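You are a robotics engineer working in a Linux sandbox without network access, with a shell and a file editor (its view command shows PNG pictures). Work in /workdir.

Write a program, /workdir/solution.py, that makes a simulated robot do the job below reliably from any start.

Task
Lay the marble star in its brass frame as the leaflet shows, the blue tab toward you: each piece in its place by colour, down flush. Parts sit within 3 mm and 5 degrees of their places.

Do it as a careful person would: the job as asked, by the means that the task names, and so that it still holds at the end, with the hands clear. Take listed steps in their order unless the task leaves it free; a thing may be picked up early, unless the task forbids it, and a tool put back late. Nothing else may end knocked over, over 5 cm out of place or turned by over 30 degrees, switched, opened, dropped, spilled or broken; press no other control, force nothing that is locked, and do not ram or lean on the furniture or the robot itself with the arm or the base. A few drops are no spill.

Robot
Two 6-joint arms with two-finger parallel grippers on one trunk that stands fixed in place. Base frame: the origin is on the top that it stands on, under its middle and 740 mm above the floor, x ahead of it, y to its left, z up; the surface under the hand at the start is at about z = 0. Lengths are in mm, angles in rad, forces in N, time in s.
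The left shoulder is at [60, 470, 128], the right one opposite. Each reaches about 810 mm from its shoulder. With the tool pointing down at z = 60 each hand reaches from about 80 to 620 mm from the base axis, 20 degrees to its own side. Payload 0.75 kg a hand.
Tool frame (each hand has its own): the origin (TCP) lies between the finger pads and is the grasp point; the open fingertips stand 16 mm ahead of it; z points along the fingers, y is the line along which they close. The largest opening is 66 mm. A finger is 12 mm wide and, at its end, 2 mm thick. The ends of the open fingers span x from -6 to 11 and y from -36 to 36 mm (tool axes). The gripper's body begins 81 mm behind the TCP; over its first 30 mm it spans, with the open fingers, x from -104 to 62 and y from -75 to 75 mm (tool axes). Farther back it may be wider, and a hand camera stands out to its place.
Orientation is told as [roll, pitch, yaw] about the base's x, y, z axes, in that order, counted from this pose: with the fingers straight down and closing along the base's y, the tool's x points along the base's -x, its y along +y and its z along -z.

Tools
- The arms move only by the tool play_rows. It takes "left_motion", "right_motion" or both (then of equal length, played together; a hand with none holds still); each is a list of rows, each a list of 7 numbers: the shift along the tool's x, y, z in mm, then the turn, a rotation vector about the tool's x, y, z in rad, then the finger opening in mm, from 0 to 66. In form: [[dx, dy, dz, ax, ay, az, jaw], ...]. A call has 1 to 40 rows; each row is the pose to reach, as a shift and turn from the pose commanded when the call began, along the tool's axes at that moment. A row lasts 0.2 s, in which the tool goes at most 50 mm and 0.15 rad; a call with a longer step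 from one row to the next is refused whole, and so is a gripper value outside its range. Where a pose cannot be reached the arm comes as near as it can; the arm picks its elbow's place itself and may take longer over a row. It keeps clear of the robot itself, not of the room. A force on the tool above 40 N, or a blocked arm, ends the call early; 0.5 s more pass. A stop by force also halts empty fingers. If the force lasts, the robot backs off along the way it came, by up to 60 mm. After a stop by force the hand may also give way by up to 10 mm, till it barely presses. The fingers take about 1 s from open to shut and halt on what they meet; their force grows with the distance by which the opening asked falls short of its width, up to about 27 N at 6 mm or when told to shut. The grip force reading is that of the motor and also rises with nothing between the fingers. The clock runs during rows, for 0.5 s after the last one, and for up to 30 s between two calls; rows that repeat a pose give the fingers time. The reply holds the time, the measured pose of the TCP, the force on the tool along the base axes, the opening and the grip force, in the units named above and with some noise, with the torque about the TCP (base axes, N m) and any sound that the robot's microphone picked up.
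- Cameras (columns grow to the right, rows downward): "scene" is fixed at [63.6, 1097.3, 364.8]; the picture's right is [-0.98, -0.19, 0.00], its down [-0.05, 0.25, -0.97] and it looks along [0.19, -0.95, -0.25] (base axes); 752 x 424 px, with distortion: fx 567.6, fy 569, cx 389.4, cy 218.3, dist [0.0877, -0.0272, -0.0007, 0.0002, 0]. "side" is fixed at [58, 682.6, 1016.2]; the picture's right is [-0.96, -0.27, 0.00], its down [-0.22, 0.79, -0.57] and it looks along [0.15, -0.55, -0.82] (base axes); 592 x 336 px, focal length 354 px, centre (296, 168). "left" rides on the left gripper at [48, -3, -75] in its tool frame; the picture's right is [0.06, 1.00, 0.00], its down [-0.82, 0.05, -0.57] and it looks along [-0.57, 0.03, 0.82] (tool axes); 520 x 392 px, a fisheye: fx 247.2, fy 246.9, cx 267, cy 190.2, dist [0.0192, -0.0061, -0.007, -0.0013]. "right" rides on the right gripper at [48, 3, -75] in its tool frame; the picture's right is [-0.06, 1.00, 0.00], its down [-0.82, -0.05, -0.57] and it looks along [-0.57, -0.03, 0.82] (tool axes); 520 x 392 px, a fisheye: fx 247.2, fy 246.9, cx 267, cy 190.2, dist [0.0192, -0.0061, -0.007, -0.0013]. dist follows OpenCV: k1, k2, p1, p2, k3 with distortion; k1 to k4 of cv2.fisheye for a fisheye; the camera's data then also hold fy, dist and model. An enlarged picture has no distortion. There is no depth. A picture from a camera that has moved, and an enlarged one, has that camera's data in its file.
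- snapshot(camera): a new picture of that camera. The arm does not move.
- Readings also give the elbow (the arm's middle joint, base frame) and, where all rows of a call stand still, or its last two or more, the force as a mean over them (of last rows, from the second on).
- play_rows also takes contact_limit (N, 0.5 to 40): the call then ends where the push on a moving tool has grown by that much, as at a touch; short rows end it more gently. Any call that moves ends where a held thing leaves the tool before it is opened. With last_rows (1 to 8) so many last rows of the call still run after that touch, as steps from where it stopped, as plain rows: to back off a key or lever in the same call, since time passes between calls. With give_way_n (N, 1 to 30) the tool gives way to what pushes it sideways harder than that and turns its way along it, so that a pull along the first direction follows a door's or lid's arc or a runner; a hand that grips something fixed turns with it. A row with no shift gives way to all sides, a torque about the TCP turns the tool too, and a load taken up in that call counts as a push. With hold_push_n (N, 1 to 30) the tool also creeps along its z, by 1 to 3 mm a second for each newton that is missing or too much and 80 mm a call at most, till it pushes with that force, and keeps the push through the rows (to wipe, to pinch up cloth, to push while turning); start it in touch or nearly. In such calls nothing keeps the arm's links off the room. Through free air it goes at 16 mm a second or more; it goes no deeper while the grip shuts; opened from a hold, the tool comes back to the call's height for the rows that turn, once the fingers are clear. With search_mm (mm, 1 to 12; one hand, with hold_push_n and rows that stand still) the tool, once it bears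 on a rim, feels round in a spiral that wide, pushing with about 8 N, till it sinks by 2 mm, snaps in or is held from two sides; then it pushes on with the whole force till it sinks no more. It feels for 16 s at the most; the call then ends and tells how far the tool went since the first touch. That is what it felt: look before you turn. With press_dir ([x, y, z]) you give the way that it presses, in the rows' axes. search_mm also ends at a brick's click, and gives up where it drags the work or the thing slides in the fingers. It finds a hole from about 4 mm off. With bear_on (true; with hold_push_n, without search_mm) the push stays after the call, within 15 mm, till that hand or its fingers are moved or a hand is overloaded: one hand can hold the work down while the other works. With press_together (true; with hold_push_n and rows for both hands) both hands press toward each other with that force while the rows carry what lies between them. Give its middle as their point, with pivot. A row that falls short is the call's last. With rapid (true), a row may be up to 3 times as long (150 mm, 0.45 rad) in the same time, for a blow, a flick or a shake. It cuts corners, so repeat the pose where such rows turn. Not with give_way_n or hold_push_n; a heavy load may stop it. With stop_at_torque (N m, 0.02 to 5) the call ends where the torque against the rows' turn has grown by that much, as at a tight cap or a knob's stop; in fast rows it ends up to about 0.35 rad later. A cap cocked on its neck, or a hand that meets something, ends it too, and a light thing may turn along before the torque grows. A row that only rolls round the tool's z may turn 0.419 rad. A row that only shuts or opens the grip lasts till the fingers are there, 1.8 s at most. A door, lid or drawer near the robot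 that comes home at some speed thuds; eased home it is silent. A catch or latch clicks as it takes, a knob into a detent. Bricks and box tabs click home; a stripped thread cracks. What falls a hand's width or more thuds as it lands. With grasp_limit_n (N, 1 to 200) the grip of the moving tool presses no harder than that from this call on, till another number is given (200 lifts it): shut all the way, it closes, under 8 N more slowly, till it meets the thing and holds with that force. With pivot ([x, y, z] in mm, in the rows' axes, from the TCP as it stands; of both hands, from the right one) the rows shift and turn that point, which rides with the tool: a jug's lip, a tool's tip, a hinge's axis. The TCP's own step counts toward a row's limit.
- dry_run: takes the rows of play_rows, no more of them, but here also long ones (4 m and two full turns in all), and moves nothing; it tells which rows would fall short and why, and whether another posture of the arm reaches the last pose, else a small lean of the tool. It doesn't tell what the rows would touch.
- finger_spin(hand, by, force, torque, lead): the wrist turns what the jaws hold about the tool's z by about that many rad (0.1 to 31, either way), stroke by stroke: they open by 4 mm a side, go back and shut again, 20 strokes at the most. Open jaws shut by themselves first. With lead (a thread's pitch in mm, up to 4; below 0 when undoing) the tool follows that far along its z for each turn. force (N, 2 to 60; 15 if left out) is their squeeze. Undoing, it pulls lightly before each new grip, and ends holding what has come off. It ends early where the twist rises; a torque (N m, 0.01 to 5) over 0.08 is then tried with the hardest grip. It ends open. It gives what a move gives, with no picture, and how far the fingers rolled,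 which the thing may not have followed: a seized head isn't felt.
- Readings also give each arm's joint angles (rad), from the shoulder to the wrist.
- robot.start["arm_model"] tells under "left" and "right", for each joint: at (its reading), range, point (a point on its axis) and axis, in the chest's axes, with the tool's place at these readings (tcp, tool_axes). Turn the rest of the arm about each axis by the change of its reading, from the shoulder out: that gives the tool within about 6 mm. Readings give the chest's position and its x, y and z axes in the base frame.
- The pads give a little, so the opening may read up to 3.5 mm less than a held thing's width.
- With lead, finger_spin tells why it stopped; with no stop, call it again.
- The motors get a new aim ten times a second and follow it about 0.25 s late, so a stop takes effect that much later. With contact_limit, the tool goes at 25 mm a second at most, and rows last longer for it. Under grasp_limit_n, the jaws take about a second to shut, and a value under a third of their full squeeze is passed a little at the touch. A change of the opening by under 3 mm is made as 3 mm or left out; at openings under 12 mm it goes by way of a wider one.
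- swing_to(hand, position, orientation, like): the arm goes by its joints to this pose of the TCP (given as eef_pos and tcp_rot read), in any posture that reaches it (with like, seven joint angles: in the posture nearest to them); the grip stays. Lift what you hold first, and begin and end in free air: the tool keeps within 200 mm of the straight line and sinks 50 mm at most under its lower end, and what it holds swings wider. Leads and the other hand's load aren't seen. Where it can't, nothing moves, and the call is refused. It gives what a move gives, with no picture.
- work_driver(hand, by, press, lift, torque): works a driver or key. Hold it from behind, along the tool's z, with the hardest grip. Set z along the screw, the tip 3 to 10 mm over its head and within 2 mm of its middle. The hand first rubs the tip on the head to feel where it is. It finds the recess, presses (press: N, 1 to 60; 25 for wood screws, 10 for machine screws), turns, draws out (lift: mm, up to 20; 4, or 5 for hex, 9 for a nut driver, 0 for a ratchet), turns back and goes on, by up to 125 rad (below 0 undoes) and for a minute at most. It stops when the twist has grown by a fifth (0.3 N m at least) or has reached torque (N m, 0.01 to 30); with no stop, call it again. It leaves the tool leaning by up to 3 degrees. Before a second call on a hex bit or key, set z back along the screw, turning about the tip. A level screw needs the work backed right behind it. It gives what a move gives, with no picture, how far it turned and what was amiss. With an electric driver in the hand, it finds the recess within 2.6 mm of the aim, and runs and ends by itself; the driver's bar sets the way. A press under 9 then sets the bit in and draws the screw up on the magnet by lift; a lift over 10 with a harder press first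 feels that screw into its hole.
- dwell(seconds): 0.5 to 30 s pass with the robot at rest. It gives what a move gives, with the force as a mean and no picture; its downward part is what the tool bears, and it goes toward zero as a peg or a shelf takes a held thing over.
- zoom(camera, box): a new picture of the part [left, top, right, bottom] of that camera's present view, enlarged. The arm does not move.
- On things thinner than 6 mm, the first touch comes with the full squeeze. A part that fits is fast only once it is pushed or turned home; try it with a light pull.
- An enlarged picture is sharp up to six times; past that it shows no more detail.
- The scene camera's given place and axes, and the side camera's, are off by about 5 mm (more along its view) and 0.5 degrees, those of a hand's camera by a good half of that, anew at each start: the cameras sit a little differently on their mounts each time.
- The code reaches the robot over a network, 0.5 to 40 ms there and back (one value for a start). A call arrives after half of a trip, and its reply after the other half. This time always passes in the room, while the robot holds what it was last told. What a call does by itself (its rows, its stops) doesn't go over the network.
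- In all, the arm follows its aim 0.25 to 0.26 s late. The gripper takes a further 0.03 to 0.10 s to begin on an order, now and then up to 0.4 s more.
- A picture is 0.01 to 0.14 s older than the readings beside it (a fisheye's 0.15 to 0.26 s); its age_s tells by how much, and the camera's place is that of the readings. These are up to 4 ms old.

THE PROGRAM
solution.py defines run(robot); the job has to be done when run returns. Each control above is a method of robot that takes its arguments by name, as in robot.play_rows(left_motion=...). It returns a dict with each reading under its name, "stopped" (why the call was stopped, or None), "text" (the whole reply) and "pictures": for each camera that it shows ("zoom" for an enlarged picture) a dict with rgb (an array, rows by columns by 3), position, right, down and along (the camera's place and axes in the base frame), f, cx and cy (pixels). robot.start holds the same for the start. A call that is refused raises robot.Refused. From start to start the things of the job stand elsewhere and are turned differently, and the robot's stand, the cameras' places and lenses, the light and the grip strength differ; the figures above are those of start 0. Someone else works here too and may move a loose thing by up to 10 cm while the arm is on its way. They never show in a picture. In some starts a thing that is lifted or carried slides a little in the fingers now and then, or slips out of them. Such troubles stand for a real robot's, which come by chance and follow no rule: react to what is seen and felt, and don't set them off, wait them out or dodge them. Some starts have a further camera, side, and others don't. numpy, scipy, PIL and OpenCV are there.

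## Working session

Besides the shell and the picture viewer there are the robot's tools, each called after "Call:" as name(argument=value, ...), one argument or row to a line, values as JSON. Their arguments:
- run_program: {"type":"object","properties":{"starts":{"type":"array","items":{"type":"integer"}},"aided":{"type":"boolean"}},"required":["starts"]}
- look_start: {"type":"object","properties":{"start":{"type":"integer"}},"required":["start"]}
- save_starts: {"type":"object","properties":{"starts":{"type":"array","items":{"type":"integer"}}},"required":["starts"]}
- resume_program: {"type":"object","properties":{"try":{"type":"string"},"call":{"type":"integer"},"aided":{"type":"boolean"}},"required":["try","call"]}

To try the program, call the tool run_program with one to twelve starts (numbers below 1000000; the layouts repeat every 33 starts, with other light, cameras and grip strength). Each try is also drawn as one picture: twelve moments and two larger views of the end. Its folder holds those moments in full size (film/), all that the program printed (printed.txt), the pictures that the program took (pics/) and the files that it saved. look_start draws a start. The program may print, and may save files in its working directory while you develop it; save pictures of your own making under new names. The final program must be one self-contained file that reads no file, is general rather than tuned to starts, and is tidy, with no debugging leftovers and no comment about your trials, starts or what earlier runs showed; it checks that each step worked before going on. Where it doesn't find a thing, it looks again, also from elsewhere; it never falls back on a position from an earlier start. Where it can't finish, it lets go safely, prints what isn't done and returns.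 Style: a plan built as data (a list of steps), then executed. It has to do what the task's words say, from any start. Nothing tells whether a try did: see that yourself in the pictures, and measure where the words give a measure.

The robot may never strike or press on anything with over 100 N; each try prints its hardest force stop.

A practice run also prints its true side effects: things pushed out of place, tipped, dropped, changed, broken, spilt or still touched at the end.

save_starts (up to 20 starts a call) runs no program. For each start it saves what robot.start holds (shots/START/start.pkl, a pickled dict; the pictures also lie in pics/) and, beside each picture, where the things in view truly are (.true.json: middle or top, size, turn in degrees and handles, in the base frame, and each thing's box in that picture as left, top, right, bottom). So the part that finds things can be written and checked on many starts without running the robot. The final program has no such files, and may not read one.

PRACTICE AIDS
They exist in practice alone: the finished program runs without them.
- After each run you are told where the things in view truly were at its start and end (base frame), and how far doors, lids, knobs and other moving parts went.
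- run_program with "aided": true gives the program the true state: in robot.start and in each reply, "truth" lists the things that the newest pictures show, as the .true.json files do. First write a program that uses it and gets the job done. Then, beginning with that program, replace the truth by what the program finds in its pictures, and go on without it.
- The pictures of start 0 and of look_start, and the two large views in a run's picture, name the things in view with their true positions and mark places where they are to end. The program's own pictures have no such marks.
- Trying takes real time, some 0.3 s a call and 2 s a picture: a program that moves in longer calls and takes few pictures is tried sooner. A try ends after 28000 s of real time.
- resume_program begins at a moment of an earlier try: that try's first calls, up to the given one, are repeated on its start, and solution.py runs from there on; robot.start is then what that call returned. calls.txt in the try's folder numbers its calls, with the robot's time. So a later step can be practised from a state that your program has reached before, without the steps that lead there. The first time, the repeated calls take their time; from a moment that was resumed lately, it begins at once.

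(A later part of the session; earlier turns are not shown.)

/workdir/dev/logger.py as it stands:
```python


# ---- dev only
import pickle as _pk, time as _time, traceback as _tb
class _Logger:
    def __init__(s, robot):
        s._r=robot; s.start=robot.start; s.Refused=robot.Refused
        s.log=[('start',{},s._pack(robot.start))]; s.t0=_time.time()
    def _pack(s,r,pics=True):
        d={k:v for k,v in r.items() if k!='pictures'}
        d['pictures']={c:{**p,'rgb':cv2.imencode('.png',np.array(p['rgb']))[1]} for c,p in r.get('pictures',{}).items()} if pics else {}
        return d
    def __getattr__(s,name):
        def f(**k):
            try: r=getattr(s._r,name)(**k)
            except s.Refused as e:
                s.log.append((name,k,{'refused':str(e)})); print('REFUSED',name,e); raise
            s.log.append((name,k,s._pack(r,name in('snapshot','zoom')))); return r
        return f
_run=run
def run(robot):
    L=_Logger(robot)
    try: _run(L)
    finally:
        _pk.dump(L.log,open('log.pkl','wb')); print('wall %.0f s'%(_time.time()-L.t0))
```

View /workdir/view/z.png

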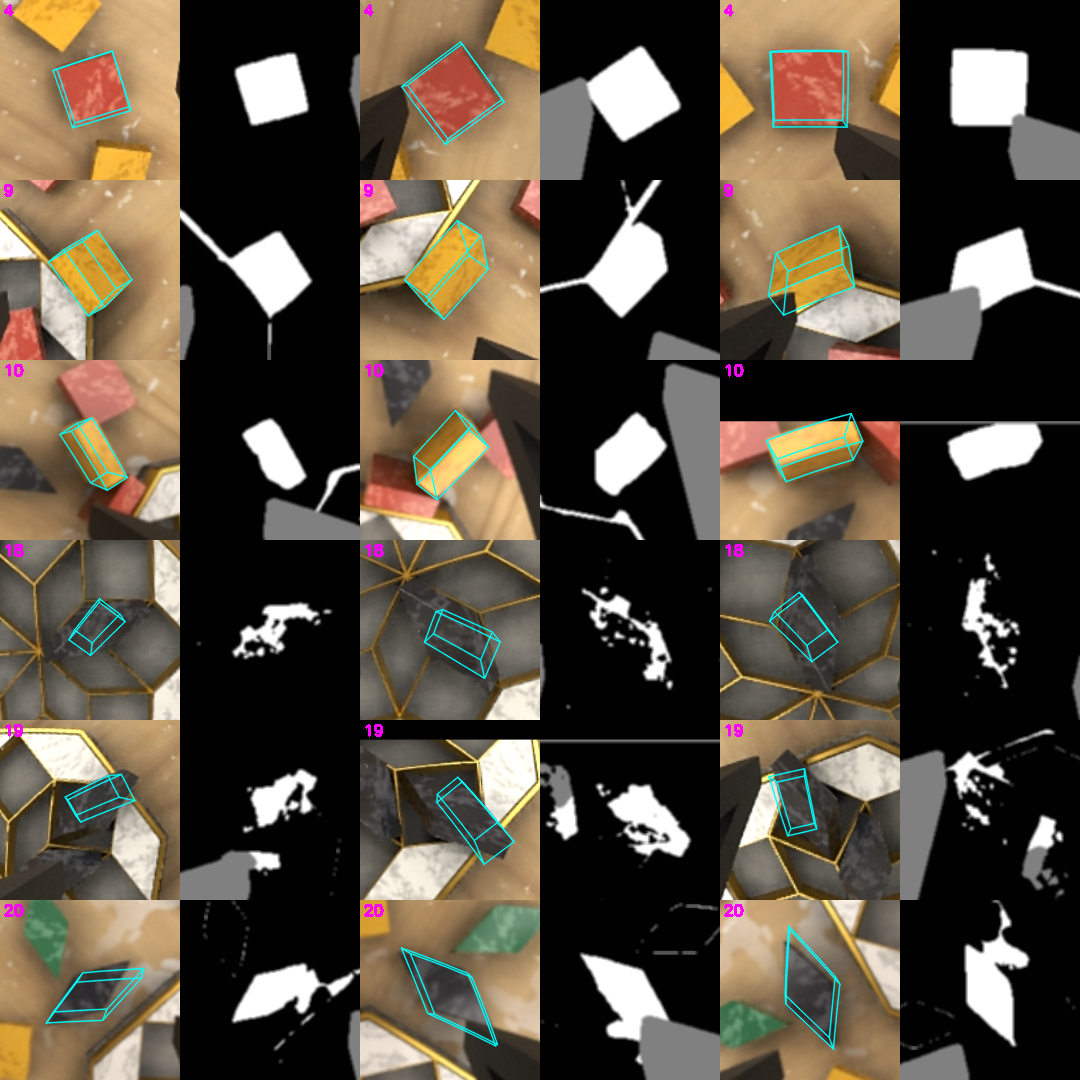

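```bash
cd /workdir && ls && wc -l src/* dev/* | tail -80 && cat build.sh
```

```text
build.sh
dev
pics
runs
shots
solution.py
src
start0
view
      307 src/4_arm.py
      306 src/5_scene.py
      368 src/6_job.py
       15 dev/a1.py
       20 dev/a2.py
       28 dev/a3.py
       20 dev/a4.py
       15 dev/a5.py
       48 dev/a6.py
       35 dev/a7.py
       26 dev/a8.py
       18 dev/a9.py
        5 dev/b1.py
       12 dev/b10.py
       26 dev/b11.py
        7 dev/b12.py
       19 dev/b13.py
       24 dev/b14.py
        7 dev/b15.py
        9 dev/b16.py
        9 dev/b2.py
        6 dev/b3.py
       16 dev/b4.py
       15 dev/b5.py
        7 dev/b6.py
       11 dev/b7.py
       15 dev/b8.py
       22 dev/b9.py
       34 dev/base.py
       20 dev/c1.py
        4 dev/c10.py
       10 dev/c11.py
       25 dev/c12.py
       37 dev/c2.py
       17 dev/c2a.txt
       16 dev/c2b.txt
       20 dev/c3.py
       16 dev/c4.py
       14 dev/c5.py
       19 dev/c6.py
       11 dev/c7.py
       15 dev/c8.py
       15 dev/c9.py
       34 dev/cam.py
       21 dev/collect.py
       15 dev/cov.py
       22 dev/d1.py
     7146 dev/d10.pkl
    73041 dev/d14.pkl
    12266 dev/d18.pkl
       20 dev/d2.py
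    17929 dev/d20.pkl
     8676 dev/d21.pkl
       24 dev/d3.py
    10757 dev/d31.pkl
    46443 dev/d5.pkl
    13257 dev/d6.pkl
        4 dev/ed.py
       23 dev/exp1.py
       28 dev/exp2.py
       23 dev/exp3.py
       53 dev/exp4.py
       23 dev/exp5.py
       36 dev/exp6.py
        9 dev/frames.pkl
   188962 dev/held.pkl
       29 dev/kin.py
       25 dev/logger.py
       17 dev/replay.py
        9 dev/rp.py
       63 dev/sights.pkl
       11 dev/slips.py
        1 dev/sq.sh
        7 dev/st.py
        8 dev/st2.py
        3 dev/tr.sh
       67 dev/trace.py
       99 dev/trk0.py
       65 dev/util.py
   381599 total
#!/bin/bash
cd /workdir
if [ "$1" = final ]; then cat src/*.py > solution.py; else cat src/*.py dev/trace.py $@ dev/logger.py > solution.py; fi
python -c "import ast;ast.parse(open('/workdir/solution.py').read())" && wc -l solution.py
```

```bash
cd /workdir && cat src/1_*.py src/2_*.py
```

```text
"""Lay the marble star in its brass frame as the leaflet shows.

The hand cameras find the frame, the leaflet and the pieces, and calibrate the arms against the frame.
The leaflet gives the plan, a list of steps; each step picks a piece, steers it into its pocket by eye
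and checks that it lies flush. Lengths are in mm, angles in rad; poses are 4 x 4 matrices.
"""
from contextlib import suppress
from dataclasses import dataclass
from itertools import chain, product

import cv2
import numpy as np
from scipy.ndimage import gaussian_filter
from scipy.optimize import least_squares
from scipy.spatial.transform import Rotation

# ---------------------------------------------------------------- geometry

DOWN = np.diag([-1.0, 1.0, -1.0])      # tool axes with the fingers straight down
UP = np.array([0.0, 0.0, 1.0])


def pose(R=np.eye(3), p=(0, 0, 0)):
    T = np.eye(4)
    T[:3, :3], T[:3, 3] = R, p
    return T


def inverse(T):
    return pose(T[:3, :3].T, -T[:3, :3].T @ T[:3, 3])


def apply(T, X):
    return np.asarray(X) @ T[:3, :3].T + T[:3, 3]


def turn(w):
    return Rotation.from_rotvec(w).as_matrix()


def screw(x):
    """The pose given by a shift x[:3] and a rotation vector x[3:]."""
    return pose(turn(x[3:]), x[:3])


def unscrew(T):
    return np.r_[T[:3, 3], Rotation.from_matrix(T[:3, :3]).as_rotvec()]


def flat(x, y, z, yaw=0.0):
    return pose(turn(UP * yaw), (x, y, z))


def raised(T, dz):
    return flat(0, 0, dz) @ T


def yaw_of(T):
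    return np.arctan2(T[1, 0], T[0, 0])


def tilt_of(T):
    return np.arccos(min(1.0, abs(T[2, 2])))


def alike(A, B):
    way = unscrew(inverse(A) @ B)
    return np.linalg.norm(way[:3]) < 8 and np.linalg.norm(way[3:]) < 0.15


def wrap(angle, period=2 * np.pi):
    return (angle + period / 2) % period - period / 2


def unit(v):
    return v / (np.linalg.norm(v, axis=-1, keepdims=True) + 1e-12)


def at_height(xy, z):
    return np.concatenate([xy, np.full(np.shape(xy)[:-1] + (1,), float(z))], -1)


def normals(polygon):
    """Outward normals of the sides of an anticlockwise convex polygon."""
    d = unit(np.roll(polygon, -1, 0) - polygon)
    return np.stack([d[:, 1], -d[:, 0]], 1)


def inset(polygon, margin):
    n = normals(polygon)
    m = np.roll(n, 1, 0)
    return polygon - margin * (n + m) / (1 + (n * m).sum(1, keepdims=True))


def depth_in(polygon, X):
    """How far points lie inside a convex polygon; below zero outside."""
    n = normals(polygon)
    return ((polygon * n).sum(1) - np.asarray(X)[..., :2] @ n.T).min(-1)


def rhombus(side, angle):
    a, b = side * np.cos(angle / 2), side * np.sin(angle / 2)
    return np.array([[a, 0], [0, b], [-a, 0], [0, -b]])


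# ---------------------------------------------------------------- the things of the job

SIDE = 52.0             # side of every cell of the frame, between the middles of its strips
THICK = 18.0            # thickness of a piece
BEVEL = 0.6
STRIP_HALF = 1.0
STRIP_TOP = -4.0        # below the flush level, which is the frame's z = 0
FLUSH_Z = 30.0          # flush level above the table
FRAME_RADIUS = 142.0


@dataclass(eq=False)
class Shape:
    """A piece's outline about the middle of its top face."""
    name: str
    cell: np.ndarray
    period: float

    def __post_init__(self):
        self.outline = inset(self.cell, 1.5)
        self.width = 2 * float(depth_in(self.outline, np.zeros(2)))
        self.rim = at_height(np.linspace(self.outline, np.roll(self.outline, 1, 0), 6).reshape(-1, 2), 0)
        rings = ((BEVEL, 0), (0, -BEVEL), (0, BEVEL - THICK), (BEVEL, -THICK))
        self.corners = np.concatenate([at_height(inset(self.outline, margin), z) for margin, z in rings])


DIAMOND = Shape("diamond", rhombus(SIDE, np.pi / 4), np.pi)
SQUARE = Shape("square", rhombus(SIDE, np.pi / 2), np.pi / 2)
SHAPES = {"green": DIAMOND, "black": DIAMOND, "yellow": SQUARE, "red": SQUARE}


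@dataclass(eq=False)
class Cell:
    """A cell of the frame; the frame's x points away from the blue tab."""
    shape: Shape
    radius: float
    bearing: float
    twist: float = 0.0

    def __post_init__(self):
        self.pose = flat(0, 0, 0, self.bearing) @ flat(self.radius, 0, 0, self.twist)
        self.polygon = apply(self.pose, at_height(self.shape.cell, 0))[:, :2]


EIGHTH = np.pi / 4
OCTAGON = np.array([[np.cos(angle), np.sin(angle)] for angle in (np.arange(8) + 0.5) * EIGHTH])
POCKETS = ([Cell(DIAMOND, SIDE * np.cos(EIGHTH / 2), (k + 0.5) * EIGHTH) for k in range(8)]
           + [Cell(SQUARE, SIDE * (1 + np.sqrt(0.5)), k * EIGHTH) for k in range(8)])
BORDER = [Cell(DIAMOND, SIDE * (2 * np.cos(EIGHTH / 2) + np.sin(EIGHTH / 2)), (k + 0.5) * EIGHTH, np.pi / 2)
          for k in range(8)]


# ---------------------------------------------------------------- pictures and edge fitting

TIP_Z = 16.0            # fingertips ahead of the TCP
PAD_X = 3.0             # middle of the fingertips along the tool's x
OPEN = 66.0
WOOD = np.array([190.0, 155.0, 110.0])      # the table's colour once the white is balanced


class View:
    """A picture of a hand's fisheye camera, with the place from which it is believed to be taken."""

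    def __init__(self, picture, camera, gains):
        self.picture, self.camera, self.gains = picture, camera, gains
        self.rgb = (picture["rgb"] * gains).astype(np.float32)
        self.focal = np.array([picture["f"], picture.get("fy", picture["f"])])
        self.centre = np.array([picture["cx"], picture["cy"]]) - 0.5
        self.hidden = np.ones(self.rgb.shape[:2], np.uint8)
        self.hidden[2:-2, 2:-2] = 0
        v, u = np.indices(self.hidden.shape)
        self.hidden[np.hypot(u - self.centre[0], v - self.centre[1]) > 1.03 * self.focal[0]] = 1

    def pixels(self, X):
        x, y, z = np.moveaxis(apply(inverse(self.camera), X), -1, 0)
        r = np.hypot(x, y) + 1e-9
        angle = np.minimum(np.arctan2(r, z), 1.5)
        bent = angle * np.polyval([*self.picture["dist"][::-1], 1.0], angle ** 2)
        return np.stack([x, y], -1) * (bent / r)[..., None] * self.focal + self.centre

    def colours(self, uv):
        return sample(self.rgb, uv)

    def shows(self, uv):
        return sample(self.hidden, uv, cv2.INTER_NEAREST, 1) == 0

    def mask(self, corners, grow=0):
        """The pixels covered by the convex body with these corners."""
        mixed = corners[:, None] + (corners[None] - corners[:, None]) * np.array([0.25, 0.5])[:, None, None, None]
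        hull = cv2.convexHull(self.pixels(mixed.reshape(-1, 3)).astype(np.float32))
        mask = cv2.fillConvexPoly(np.zeros_like(self.hidden), np.round(hull * 8).astype(np.int32), 1, shift=3)
        if grow:
            disc = cv2.getStructuringElement(cv2.MORPH_ELLIPSE, (2 * abs(grow) + 1,) * 2)
            mask = cv2.dilate(mask, disc) if grow > 0 else cv2.erode(mask, disc)
        return mask

    def hide_fingers(self, tool, gap):
        for side in (1, -1):
            y = gap / 2
            blade = [[9, y, 16], [-2, y, 16], [9, y + 1, 16], [-17, y, -75], [20, y + 14, -28], [-17, y + 30, -75]]
            knuckle = [[17, y + 10, -20], [24, y + 36, -30], [24, 130, -50], [-17, 130, -75], [-17, y + 10, -75]]
            for part in (blade, knuckle):
                self.hidden |= self.mask(apply(tool, np.array(part) * [1, side, 1]), 3)
        self.hidden[int(0.89 * len(self.hidden)):] = 1


def sample(image, uv, method=cv2.INTER_LINEAR, outside=0):
    """The image's values at an array of pixel positions."""
    grid = np.asarray(uv, np.float32).reshape(-1, 2)
    padded = np.zeros((len(grid) // 1024 + 1, 1024, 2), np.float32)
    padded.reshape(-1, 2)[:len(grid)] = grid
    values = cv2.remap(image, padded, None, method, borderValue=outside)
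    return values.reshape(-1, *image.shape[2:])[:len(grid)].reshape(np.shape(uv)[:-1] + image.shape[2:])


@dataclass
class Edges:
    """Points on a model's visible edges, in the model's axes."""
    points: np.ndarray
    along: np.ndarray
    outward: np.ndarray
    kind: np.ndarray

    def __getitem__(self, keep):
        return Edges(self.points[keep], self.along[keep], self.outward[keep], self.kind[keep])

    def moved(self, T):
        return Edges(apply(T, self.points), self.along @ T[:3, :3].T, self.outward @ T[:3, :3].T, self.kind)

    @staticmethod
    def line(a, b, outward, kind, count, margin):
        points = a + (b - a) * np.linspace(margin, 1 - margin, count)[:, None]
        return Edges(points, np.tile(unit(b - a), (count, 1)), np.tile(outward, (count, 1)), np.full(count, kind))

    @staticmethod
    def join(parts):
        return Edges(*(np.concatenate(column) for column in zip(*(vars(part).values() for part in parts))))


@dataclass
class Fit:
    pose: np.ndarray
    support: float = 0.0        # share of the visible edge points that lie on edges of the picture
    count: int = 0              # number of those points
    merit: float = -np.inf      # how closely they lie there, less the strain against the prior


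def match_edges(view, T, edges, radius, feature):
    """Search across each edge point for the sharpest drop of feature(colour profiles, kinds)."""
    world = apply(T, edges.points)
    uv = view.pixels(world)
    along = unit(view.pixels(world + 0.1 * edges.along @ T[:3, :3].T) - uv)
    across = along[:, ::-1] * [1, -1]
    across *= np.sign(((view.pixels(world + 0.1 * edges.outward @ T[:3, :3].T) - uv) * across).sum(1))[:, None]
    offsets = np.arange(-radius - 1.5, radius + 1.6, 0.5)
    lines = uv[:, None] + offsets[:, None] * across[:, None]
    profiles = np.mean([view.colours(lines + k * along[:, None]) for k in (-1.5, 0, 1.5)], 0)
    values = feature(profiles, edges.kind)
    drop, offsets = values[:, :-4] - values[:, 4:], offsets[2:-2]
    before, here, after = drop[:, :-2], drop[:, 1:-1], drop[:, 2:]
    usable = view.shows(lines[:, 3:-3])
    score = here * ((here >= before) & (here >= after) & usable) * np.exp(-0.5 * (offsets[1:-1] / radius) ** 2)
    rows, best = np.arange(len(uv)), score.argmax(1)
    a, b, c = before[rows, best], here[rows, best], after[rows, best]
    shift = offsets[best + 1] + 0.25 * (a - c) / np.minimum(a - 2 * b + c, -1e-6)
    visible = view.shows(uv)
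    return uv + across * np.clip(shift, -radius, radius)[:, None], across, visible, visible & (score[rows, best] > 5)


def fit_pose(view, T, model, feature, radii, prior, sigmas):
    """Move pose T till the edges model(T) lie on the picture's, held near the prior pose by the sigmas.

    Blur shifts each kind of edge by a fraction of a pixel; these shifts are fitted along with the pose.
    """
    fit = Fit(T)
    for radius in radii:
        edges = model(T)
        found, across, visible, matched = match_edges(view, T, edges, radius, feature)
        if matched.sum() < 8:
            return Fit(T)
        edges, found, across = edges[matched], found[matched], across[matched]
        kinds = (edges.kind[:, None] == np.unique(edges.kind)).astype(float)
        stiffness = np.r_[1 / np.asarray(sigmas, float), np.full(kinds.shape[1], 1 / 0.3)] ** 2
        blur = np.zeros(kinds.shape[1])

        def miss(T):
            return ((view.pixels(apply(T, edges.points)) - found) * across).sum(1) + kinds @ blur

        for _ in range(4):
            r = miss(T)
            J = np.c_[np.stack([(miss(T @ screw(d)) - r) / 1e-4 for d in 1e-4 * np.eye(6)], 1), kinds]
            weight = 1 / (1 + (r / (0.25 * radius)) ** 2) / (0.4 * radius) ** 2
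            H = J.T @ (J * weight[:, None])
            gradient = J.T @ (r * weight) + stiffness * np.r_[unscrew(inverse(prior) @ T), blur]
            change = -np.linalg.solve(H + np.diag(stiffness), gradient)
            T, blur = T @ screw(change[:6]), blur + change[6:]
        count = int((abs(miss(T)) < 0.9).sum())
        strain = stiffness @ np.r_[unscrew(inverse(prior) @ T), blur] ** 2
        fit = Fit(T, count / visible.sum(), count, np.exp(-0.5 * (miss(T) / 0.4) ** 2).sum() - 0.5 * strain)
    return fit


def darkness(profiles, kinds):
    return -profiles.mean(-1)


def fit_fingers(view, tool, gap):
    """The tool's pose as the outlines of its fingertips show it."""
    parts = []
    for side in (1, -1):
        near, far, root, back = np.array([[8.7, 0, 16], [-1.8, 0, 16], [-9.4, 0, -30], [17.3, 10.6, -20]])
        for a, b, outward, count in ((near, far, [0, -1, 0], 6), (far, root, [-0.3, -1, 0], 16),
                                     (near, back, [1, 0, 0], 16)):
            a, b = ((v + [0, gap / 2, 0]) * [1, side, 1] for v in (a, b))
            parts.append(Edges.line(a, b, np.array(outward) * [1.0, side, 1], 0, count, 1 / count))
    lens = inverse(tool) @ view.camera
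    edges = Edges.join(parts).moved(inverse(lens))
    fit = fit_pose(view, view.camera, lambda T: edges, darkness, (14, 10, 6, 4, 2, 2), view.camera,
                   [2, 2, 4, 0.005, 0.005, 0.005])
    fit.pose = fit.pose @ inverse(lens)
    return fit


# ---------------------------------------------------------------- seeing the frame

# Mixes of red, green and blue that are higher inside an edge than outside, by the kind of edge.
EDGE_KINDS = {"strip top": (1, 0, -1), "strip foot": (1, 0, -1), "white": (0, 0, 1),
              "green": (-1.3, 1, 0.5), "black": (-1, -0.3, 0.7), "red": (0.7, -1.5, 0.8), "yellow": (0.6, 0.6, -0.5)}
KIND = {name: number for number, name in enumerate(EDGE_KINDS)}


def frame_feature(profiles, kinds):
    return (profiles * np.array(list(EDGE_KINDS.values()))[kinds][:, None]).sum(-1)


def frame_edges(eye, laid, count=9):
    """The frame's edges that show from the point eye; laid maps the filled pockets to their colours."""
    solids = [(inset(cell.polygon, 0.9), "white") for cell in BORDER]
    solids += [(inset(cell.polygon, 1.7), colour) for cell, colour in laid.items()]

    def sight_line(X, z):
        return X + (eye - X) * ((z - X[:, 2:]) / (eye[2] - X[:, 2:]))

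    walls, tops = [], []
    for cell in POCKETS:
        if cell in laid:
            continue
        hole = inset(cell.polygon, STRIP_HALF)
        for a, b, n in zip(hole, np.roll(hole, -1, 0), at_height(normals(hole), 0)):
            slope = (eye[:2] - a) @ n[:2] / eye[2]
            if 0 < slope < 1.1:
                z, other, kind = STRIP_TOP - 0.3, -THICK, "strip top"
            elif slope < -0.3:
                z, other, kind = -THICK + 0.1, STRIP_TOP, "strip foot"
            else:
                continue
            line = Edges.line(at_height(a, z), at_height(b, z), -n, KIND[kind], count, 0.1)
            walls.append(line[depth_in(hole, sight_line(line.points, other) - 2 * n) > 1.5])
    if walls:
        walls = Edges.join(walls)
        above = sight_line(walls.points, 0)
        tops.append(walls[np.max([depth_in(solid, above) for solid, _ in solids], 0) < -0.7])
    for solid, colour in solids:
        for a, b, n in zip(solid, np.roll(solid, -1, 0), at_height(normals(solid), 0)):
            if (eye[:2] - a) @ n[:2] < 0.1 * eye[2]:
                tops.append(Edges.line(at_height(a, 0), at_height(b, 0), n, KIND[colour],
                                       count if colour == "white" else count // 2, 0.15))
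    return Edges.join(tops)


def fit_frame(view, guess, laid, radii=(6, 4, 2, 2), sigmas=(4, 4, 3, 0.02, 0.02, 0.02)):
    def model(T):
        return frame_edges((inverse(T) @ view.camera)[:3, 3], laid)

    return fit_pose(view, guess, model, frame_feature, radii, guess, sigmas)


class TopView:
    """A picture laid out on the level z, on a grid of the table."""
    STEP = 2.0

    def __init__(self, view, z, low=(-60, -680), high=(780, 680)):
        eye = view.camera[:3, 3]
        reach = 1.5 * (eye[2] - z)
        axes = [np.arange(max(a, middle - reach), min(b, middle + reach), self.STEP)
                for a, b, middle in zip(low, high, eye)]
        self.points = at_height(np.stack(np.meshgrid(*axes, indexing="ij"), -1), z)
        uv = view.pixels(self.points)
        self.rgb = view.colours(uv)
        self.seen = view.shows(uv) & (np.linalg.norm((self.points - eye)[..., :2], axis=-1) < reach)

    @classmethod
    def stencil(cls, polygons, yaw, reach):
        """The cells of a square patch of the grid that lie in the polygons, turned about its middle."""
        axis = np.arange(-int(reach / cls.STEP), int(reach / cls.STEP) + 1) * cls.STEP
        grid = np.stack(np.meshgrid(axis, axis, indexing="ij"), -1) @ turn(UP * yaw)[:2, :2]
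        return np.any([depth_in(polygon, grid) > 0 for polygon in polygons], 0).astype(np.float32)

    @staticmethod
    def mean(values, stencil):
        return cv2.filter2D(values.astype(np.float32), -1, stencil / stencil.sum(), borderType=cv2.BORDER_CONSTANT)


def find_frame(view, laid):
    """Look for the ring of white marble round the pockets anywhere on the table; the blue tab gives its turn."""
    top = TopView(view, FLUSH_Z)
    blue = top.rgb[..., 2] / np.median(top.rgb[top.seen][:, 2])
    light = np.clip(blue - 1, -0.5, 0.6) * top.seen
    border = [cell.polygon for cell in BORDER]
    rest = [cell.polygon for cell in POCKETS]
    best = []
    for yaw in np.linspace(-EIGHTH / 2, EIGHTH / 2, 10, endpoint=False):
        score = top.mean(light, top.stencil(border, yaw, 150)) - top.mean(light, top.stencil(rest, yaw, 150))
        best.append((score.max(), flat(*top.points.reshape(-1, 3)[score.argmax()], yaw)))
    guess = max(best, key=lambda entry: entry[0])[1]
    tab = at_height(np.stack(np.meshgrid(np.linspace(-152, -138, 5), np.linspace(-18, 18, 9)), -1), -15)

    def blueness(T):
        uv = view.pixels(apply(T, tab))
        return np.mean(view.shows(uv) & (view.colours(uv) @ [-1.3, 0, 1] > 0))

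    def turned(T):
        return max((T @ flat(0, 0, 0, k * EIGHTH) for k in range(8)), key=blueness)

    fit = fit_frame(view, turned(guess), laid, (8, 6, 5, 4, 3, 2, 2), (15, 15, 15, 0.08, 0.08, 0.08))
    frame = turned(fit.pose)
    return frame if fit.support > 0.6 and fit.count > 120 and blueness(frame) > 0.15 else None


def white_balance(views):
    """Gains that bring the bare table in these views to its usual colour."""
    tops = [TopView(view, 0, (100, -520), (600, 520)) for view in views]
    return views[0].gains * WOOD / np.median(np.concatenate([top.rgb[top.seen] for top in tops]), 0)
```

```bash
cd /workdir && cat src/3_*.py
```

```text
# ---------------------------------------------------------------- seeing the pieces


TOP_EDGE, FOOT_EDGE = -BEVEL, BEVEL - THICK


def outline_edges(shape, eye, levels=(TOP_EDGE, FOOT_EDGE)):
    """A piece's edges as seen from the point eye; levels picks the edges of the sides that face it."""
    parts = []
    for a, b, n in zip(shape.outline, np.roll(shape.outline, -1, 0), normals(shape.outline)):
        breadth = THICK * ((eye[:2] - a) @ n) / (eye @ eye)      # the angle under which the side shows
        for z in [TOP_EDGE] if breadth < 0 else [-THICK / 2] if breadth < 0.008 else levels:
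            parts.append(Edges.line(at_height(a, z), at_height(b, z), at_height(n, 0), 0, 20, 0.07))
    return Edges.join(parts)


def colour_bins(rgb):
    r, g, b = np.moveaxis(np.log(np.maximum(rgb, 0) + 20), -1, 0)
    features = np.stack([(r + g + b - 9) / 8.5, (r - g + 0.9) / 2.0, (g - b + 0.5) / 2.0], -1)
    return np.clip(features * 32, 0, 31).astype(int)


def likeness(view, inside, outside):
    """A function that tells how much a colour belongs to the pixels inside rather than outside, 0 to 100."""
    def histogram(mask):
        counts = np.zeros((32, 32, 32))
        np.add.at(counts, tuple(colour_bins(view.rgb[(mask > 0) & (view.hidden == 0)]).T), 1)
        return gaussian_filter(counts, (1.5, 0.6, 0.6)) / max(1, counts.sum())

    own, other = histogram(inside), histogram(outside)
    table = 100 * own / (own + other + 2e-4)
    return lambda rgb: table[tuple(np.moveaxis(colour_bins(rgb), -1, 0))]


def contrast(profiles, kinds):
    half = profiles.shape[1] // 2
    way = unit(profiles[:, :half - 2].mean(1) - profiles[:, half + 3:].mean(1))
    return (profiles * way[:, None]).sum(-1)


def fit_piece(view, shape, guess, sigmas, slack=4.0, axes=None):
    """Fit a piece, starting up to slack mm off: first by its colour, then by its sharp edges.

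    A polished side shows the piece's colour or mirrors the surroundings, so both cases are tried.
    The sigmas hold along the given axes, or else along the piece's own.
    """
    axes = guess if axes is None else axes
    piece = inverse(axes) @ guess
    scale = view.focal[0] / np.linalg.norm(view.camera[:3, 3] - guess[:3, 3])

    def model(*levels):
        return lambda T: outline_edges(shape, (inverse(T @ piece) @ view.camera)[:3, 3], levels).moved(piece)

    def attempt(level):
        T = axes
        for reach in (max(4, round(slack * scale)), 3):
            body, rim = apply(T @ piece, shape.corners), reach // 2 + 1
            like = likeness(view, view.mask(apply(T, model(level)(T).points[::3]), -min(rim, round(7 * scale))),
                            view.mask(body, 2 * reach + 4) - view.mask(body, rim))
            T = fit_pose(view, T, model(level), lambda profiles, kinds: like(profiles),
                         (reach, reach, 0.6 * reach + 1), axes, sigmas).pose
        return fit_pose(view, T, model(TOP_EDGE, FOOT_EDGE), contrast, (2, 1.5), axes, sigmas)

    fit = max(attempt(TOP_EDGE), attempt(FOOT_EDGE), key=lambda fit: fit.merit)
    fit.pose = fit.pose @ piece
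    return fit


def colour_tests(rgb):
    """For each colour of marble, where it shows."""
    r, g, b = np.moveaxis(rgb, -1, 0)
    green = (g - r > 0.08 * g + 4) & (g > b + 3)
    return {"green": green,
            "black": (b > 0.76 * r) & (g < 145) & ~green,
            "yellow": (g - b > 0.2 * g + 33) & (r > g - 5) & (r - g < 1.1 * (g - b)),
            "red": (r - g > 0.22 * r + 5) & (g - b < 0.5 * (r - g))}


@dataclass(eq=False)
class Piece:
    colour: str
    pose: np.ndarray
    merit: float = 0.0

    @property
    def shape(self):
        return SHAPES[self.colour]

    @property
    def place(self):
        return apply(self.pose, [0, 0, -THICK / 2])


def match_shape(top, shape, matching, known, least):
    """Level poses at which the shape covers the matching cells of a top view, the best first."""
    inside, outside = np.where(matching, 1, -1) * known, matching * known
    yaws = np.arange(0, shape.period, np.pi / 16)
    scores = []
    for yaw in yaws:
        ring = top.stencil([inset(shape.outline, -13)], yaw, 70) - top.stencil([inset(shape.outline, -5)], yaw, 70)
        scores.append(top.mean(inside, top.stencil([shape.outline], yaw, 50)) - top.mean(outside, ring))
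    score, found = np.max(scores, 0), []
    while score.max() > least:
        cell = np.unravel_index(score.argmax(), score.shape)
        found.append(flat(*top.points[cell], yaws[np.argmax([layer[cell] for layer in scores])]))
        score[np.linalg.norm(top.points - top.points[cell], axis=-1) < 32] = -1
    return found


def coverage(view, piece):
    """The share of the piece's top that shows its colour."""
    spots = np.concatenate([np.linspace(0.15, 0.85, 5)[:, None] * corner for k in np.linspace(0, 1, 4, endpoint=False)
                            for corner in (1 - k) * piece.shape.outline + k * np.roll(piece.shape.outline, 1, 0)])
    uv = view.pixels(apply(piece.pose, at_height(spots, 0)))
    return float(np.mean(colour_tests(view.colours(uv))[piece.colour] & view.shows(uv)))


def on_wood(view, piece):
    """Whether it is mostly the table that shows round the piece."""
    ring = inset(piece.shape.outline, -16)
    uv = view.pixels(apply(piece.pose, at_height(np.linspace(ring, np.roll(ring, 1, 0), 10), -THICK / 2)))
    r, g, b = view.colours(uv)[view.shows(uv)].T
    return np.sum((r - b > 0.22 * r) & (g - b > 0.7 * (r - g))) > 0.55 * len(r)


def in_plain_view(view, piece):
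    sight = view.camera[:3, 3] - piece.place
    return unit(sight)[2] > 0.75 and bool(view.shows(view.pixels(apply(piece.pose, 1.3 * piece.shape.corners))).all())


def stands_out(view, piece):
    """Whether the piece's outline holds another colour than its surroundings, even if glare has paled it."""
    body = apply(piece.pose, piece.shape.corners)
    inside, outside = view.mask(body, -2), view.mask(body, 12) - view.mask(body, 4)
    inside, outside = (view.rgb[(mask > 0) & (view.hidden == 0)] for mask in (inside, outside))
    if min(len(inside), len(outside)) < 50:
        return False
    return np.mean(np.linalg.norm(unit(inside) - unit(np.median(outside, 0)), axis=1) > 0.05) > 0.5


def find_pieces(view, bare):
    """The pieces that lie flat on the table; bare(points) tells where nothing else stands."""
    top = TopView(view, THICK - 4)
    known, pieces = top.seen & bare(top.points), []
    for colour, matching in colour_tests(top.rgb).items():
        for guess in match_shape(top, SHAPES[colour], matching, known, 0.45):
            fit = fit_piece(view, SHAPES[colour], raised(guess, 4), [6, 6, 2, 0.01, 0.01, 0.15], 8)
            piece = Piece(colour, fit.pose, fit.merit)
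            if fit.support > 0.6 and fit.count > 40 and coverage(view, piece) > 0.55 and on_wood(view, piece):
                pieces.append(piece)
    return pieces


def surface(shape, count=200):
    """Points strewn evenly over a piece's faces, about its middle, each with its area along the outward normal."""
    top, foot = at_height(shape.outline, THICK / 2), at_height(shape.outline, -THICK / 2)
    faces = [(top[0], top[1], top[3]), (foot[0], foot[3], foot[1])]
    faces += [(foot[k - 1], foot[k], top[k - 1]) for k in range(4)]
    points, areas = [], []
    for corner, a, b in faces:
        area = np.cross(a - corner, b - corner)
        k = np.arange(int(count * np.linalg.norm(area) / 8000))[:, None]
        points.append(corner + (k + 0.5) / len(k) * (a - corner) + (0.5 + 0.618 * k) % 1 * (b - corner))
        areas.append(np.tile(area / len(k), (len(k), 1)))
    return np.concatenate(points), np.concatenate(areas)


def locate(shape, traces, near, ground):
    """The pose, however tilted, at which a piece near that point best covers its traces, and its share of them.

    Each trace is a view with an image that is 1 where the piece shows, -1 where it does not and 0 where in doubt.
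    ground(points) gives the height below which a point is out of sight, and the height of what lies under it.
    """
    points, areas = surface(shape)
    random = np.random.default_rng(0)

    def cover(R, middle):
        X, A = points @ R.transpose(0, 2, 1) + middle[:, None], areas @ R.transpose(0, 2, 1)
        sunk, floor = ground(X)
        gain = whole = 0
        for view, trace in traces:
            sight = view.camera[:3, 3] - X
            size = np.maximum(0, (A * sight).sum(-1)) / (sight ** 2).sum(-1) ** 1.5 * (X[..., 2] > sunk)
            shows = sample(trace, view.pixels(X))
            gain, whole = gain + (size * shows).sum(1), whole + (size * abs(shows)).sum(1)
        gap = (X[..., 2] - floor).min(1)
        return gain - 0.002 * len(traces) * np.maximum(0, abs(gap - 1) - 3), gain / (whole + 1e-9)

    leans = random.choice([0, 0.3, 0.6, 1, np.pi / 2], (3000, 1)) * [0, 1, 0] + random.uniform(0, 7, (3000, 3)) * [1, 0, 1]
    R = Rotation.from_euler("zyz", leans).as_matrix()
    middle = near + random.normal(0, 8, (3000, 3))
    for spread in np.geomspace(1, 0.1, 16):
        best = np.argsort(-cover(R, middle)[0])[:40]
        steps = random.normal(0, spread, (15, 40, 6)) * np.linspace(0, 1, 15)[:, None, None]
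        R = turn(0.35 * steps[..., 3:].reshape(-1, 3)) @ np.tile(R[best], (15, 1, 1))
        middle = (middle[best] + 6 * steps[..., :3]).reshape(-1, 3)
    gain, share = cover(R, middle)
    best = gain.argmax()
    upright = R[best] if R[best, 2, 2] > 0 else R[best] * [1, -1, -1]
    return pose(upright, middle[best] + THICK / 2 * upright[:, 2]), share[best]


# ---------------------------------------------------------------- reading the leaflet

SHEET = np.array([[-210.0, 0], [210, 0], [210, 297], [-210, 297]])      # x to the right, y up the sheet
SHEET_LEAN = 0.5
DRAWINGS = np.array([[-150, 192], [-25, 75], [126, 68.5]])      # the three dark ones; the last is from above
DRAWING_SCALE = 0.362
STEP_ICONS = np.array([[-14, 254], [85, 255], [185, 255], [-115, 124]])


def sheet_pose(x, y, yaw):
    return flat(x, y, 5, yaw) @ pose(turn([0, SHEET_LEAN, 0]) @ [[0, 0, -1], [-1, 0, 0], [0, 1, 0]])


def find_leaflet(view, frame):
    """The pose of the leaflet that stands behind the frame: a white sheet with dark drawings."""
    ring = np.stack([np.cos(np.arange(8) * EIGHTH), np.sin(np.arange(8) * EIGHTH)], 1)
    ink = (DRAWINGS[:, None] + 25 * ring).reshape(-1, 2)
    paper = (DRAWINGS[1:, None] + 66 * ring[[0, 1, 3, 4, 5, 7]]).reshape(-1, 2)
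    along = np.linspace(-190, 190, 12)
    foot, table = (np.stack([along, np.full(12, v)], 1) for v in (8, -14))
    shifts = at_height(np.stack(np.meshgrid(np.arange(120, 300, 6), np.arange(-150, 150, 8)), -1).reshape(-1, 2), 0)
    best = []
    for yaw in np.linspace(-0.3, 0.3, 13):
        T = sheet_pose(*frame[:2, 3], yaw)
        score = sum(sign * view.colours(view.pixels(apply(T, at_height(spots, 0)) + shifts[:, None]))[..., 2].mean(1)
                    for spots, sign in ((paper, 1), (ink, -1), (foot, 0.5), (table, -0.5)))
        best.append((score.max(), flat(*shifts[score.argmax()]) @ T))
    guess = max(best, key=lambda entry: entry[0])[1]
    edges = Edges.join([Edges.line(*at_height(np.array([a, b, n]), 0), 0, 40, 0.02)
                        for a, b, n in zip(SHEET, np.roll(SHEET, -1, 0), normals(SHEET))])
    fit = fit_pose(view, guess, lambda T: edges, lambda profiles, kinds: profiles[..., 2], (10, 8, 6, 4, 2, 2), guess,
                   [10, 10, 10, 0.02, 0.04, 0.02])
    return fit.pose if fit.support > 0.6 and fit.count > 50 else None


def read_leaflet(view, sheet):
    """The colours in the order of the leaflet's steps and the colour of each pocket, or None if unreadable."""
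    def colour_at(spot):
        uv = view.pixels(apply(sheet, at_height(spot + np.mgrid[-2:3, -2:3].reshape(2, -1).T, 0)))
        shares = {colour: np.mean(shows & view.shows(uv)) for colour, shows in colour_tests(view.colours(uv)).items()}
        return max(shares, key=shares.get) if max(shares.values()) > 0.5 else None

    pattern = {cell: colour_at(DRAWINGS[2] + DRAWING_SCALE * cell.pose[1::-1, 3] * [-1, 1]) for cell in POCKETS}
    order = [colour_at(spot) for spot in STEP_ICONS]
    unread = [colour for colour in SHAPES if colour not in order]
    if len(unread) == 1:
        order = [colour or unread[0] for colour in order]
    complete = all([c for cell, c in pattern.items() if cell.shape is shape].count(colour) == 4
                   for colour, shape in SHAPES.items())
    return (order, pattern) if complete and set(order) == set(SHAPES) else None
```

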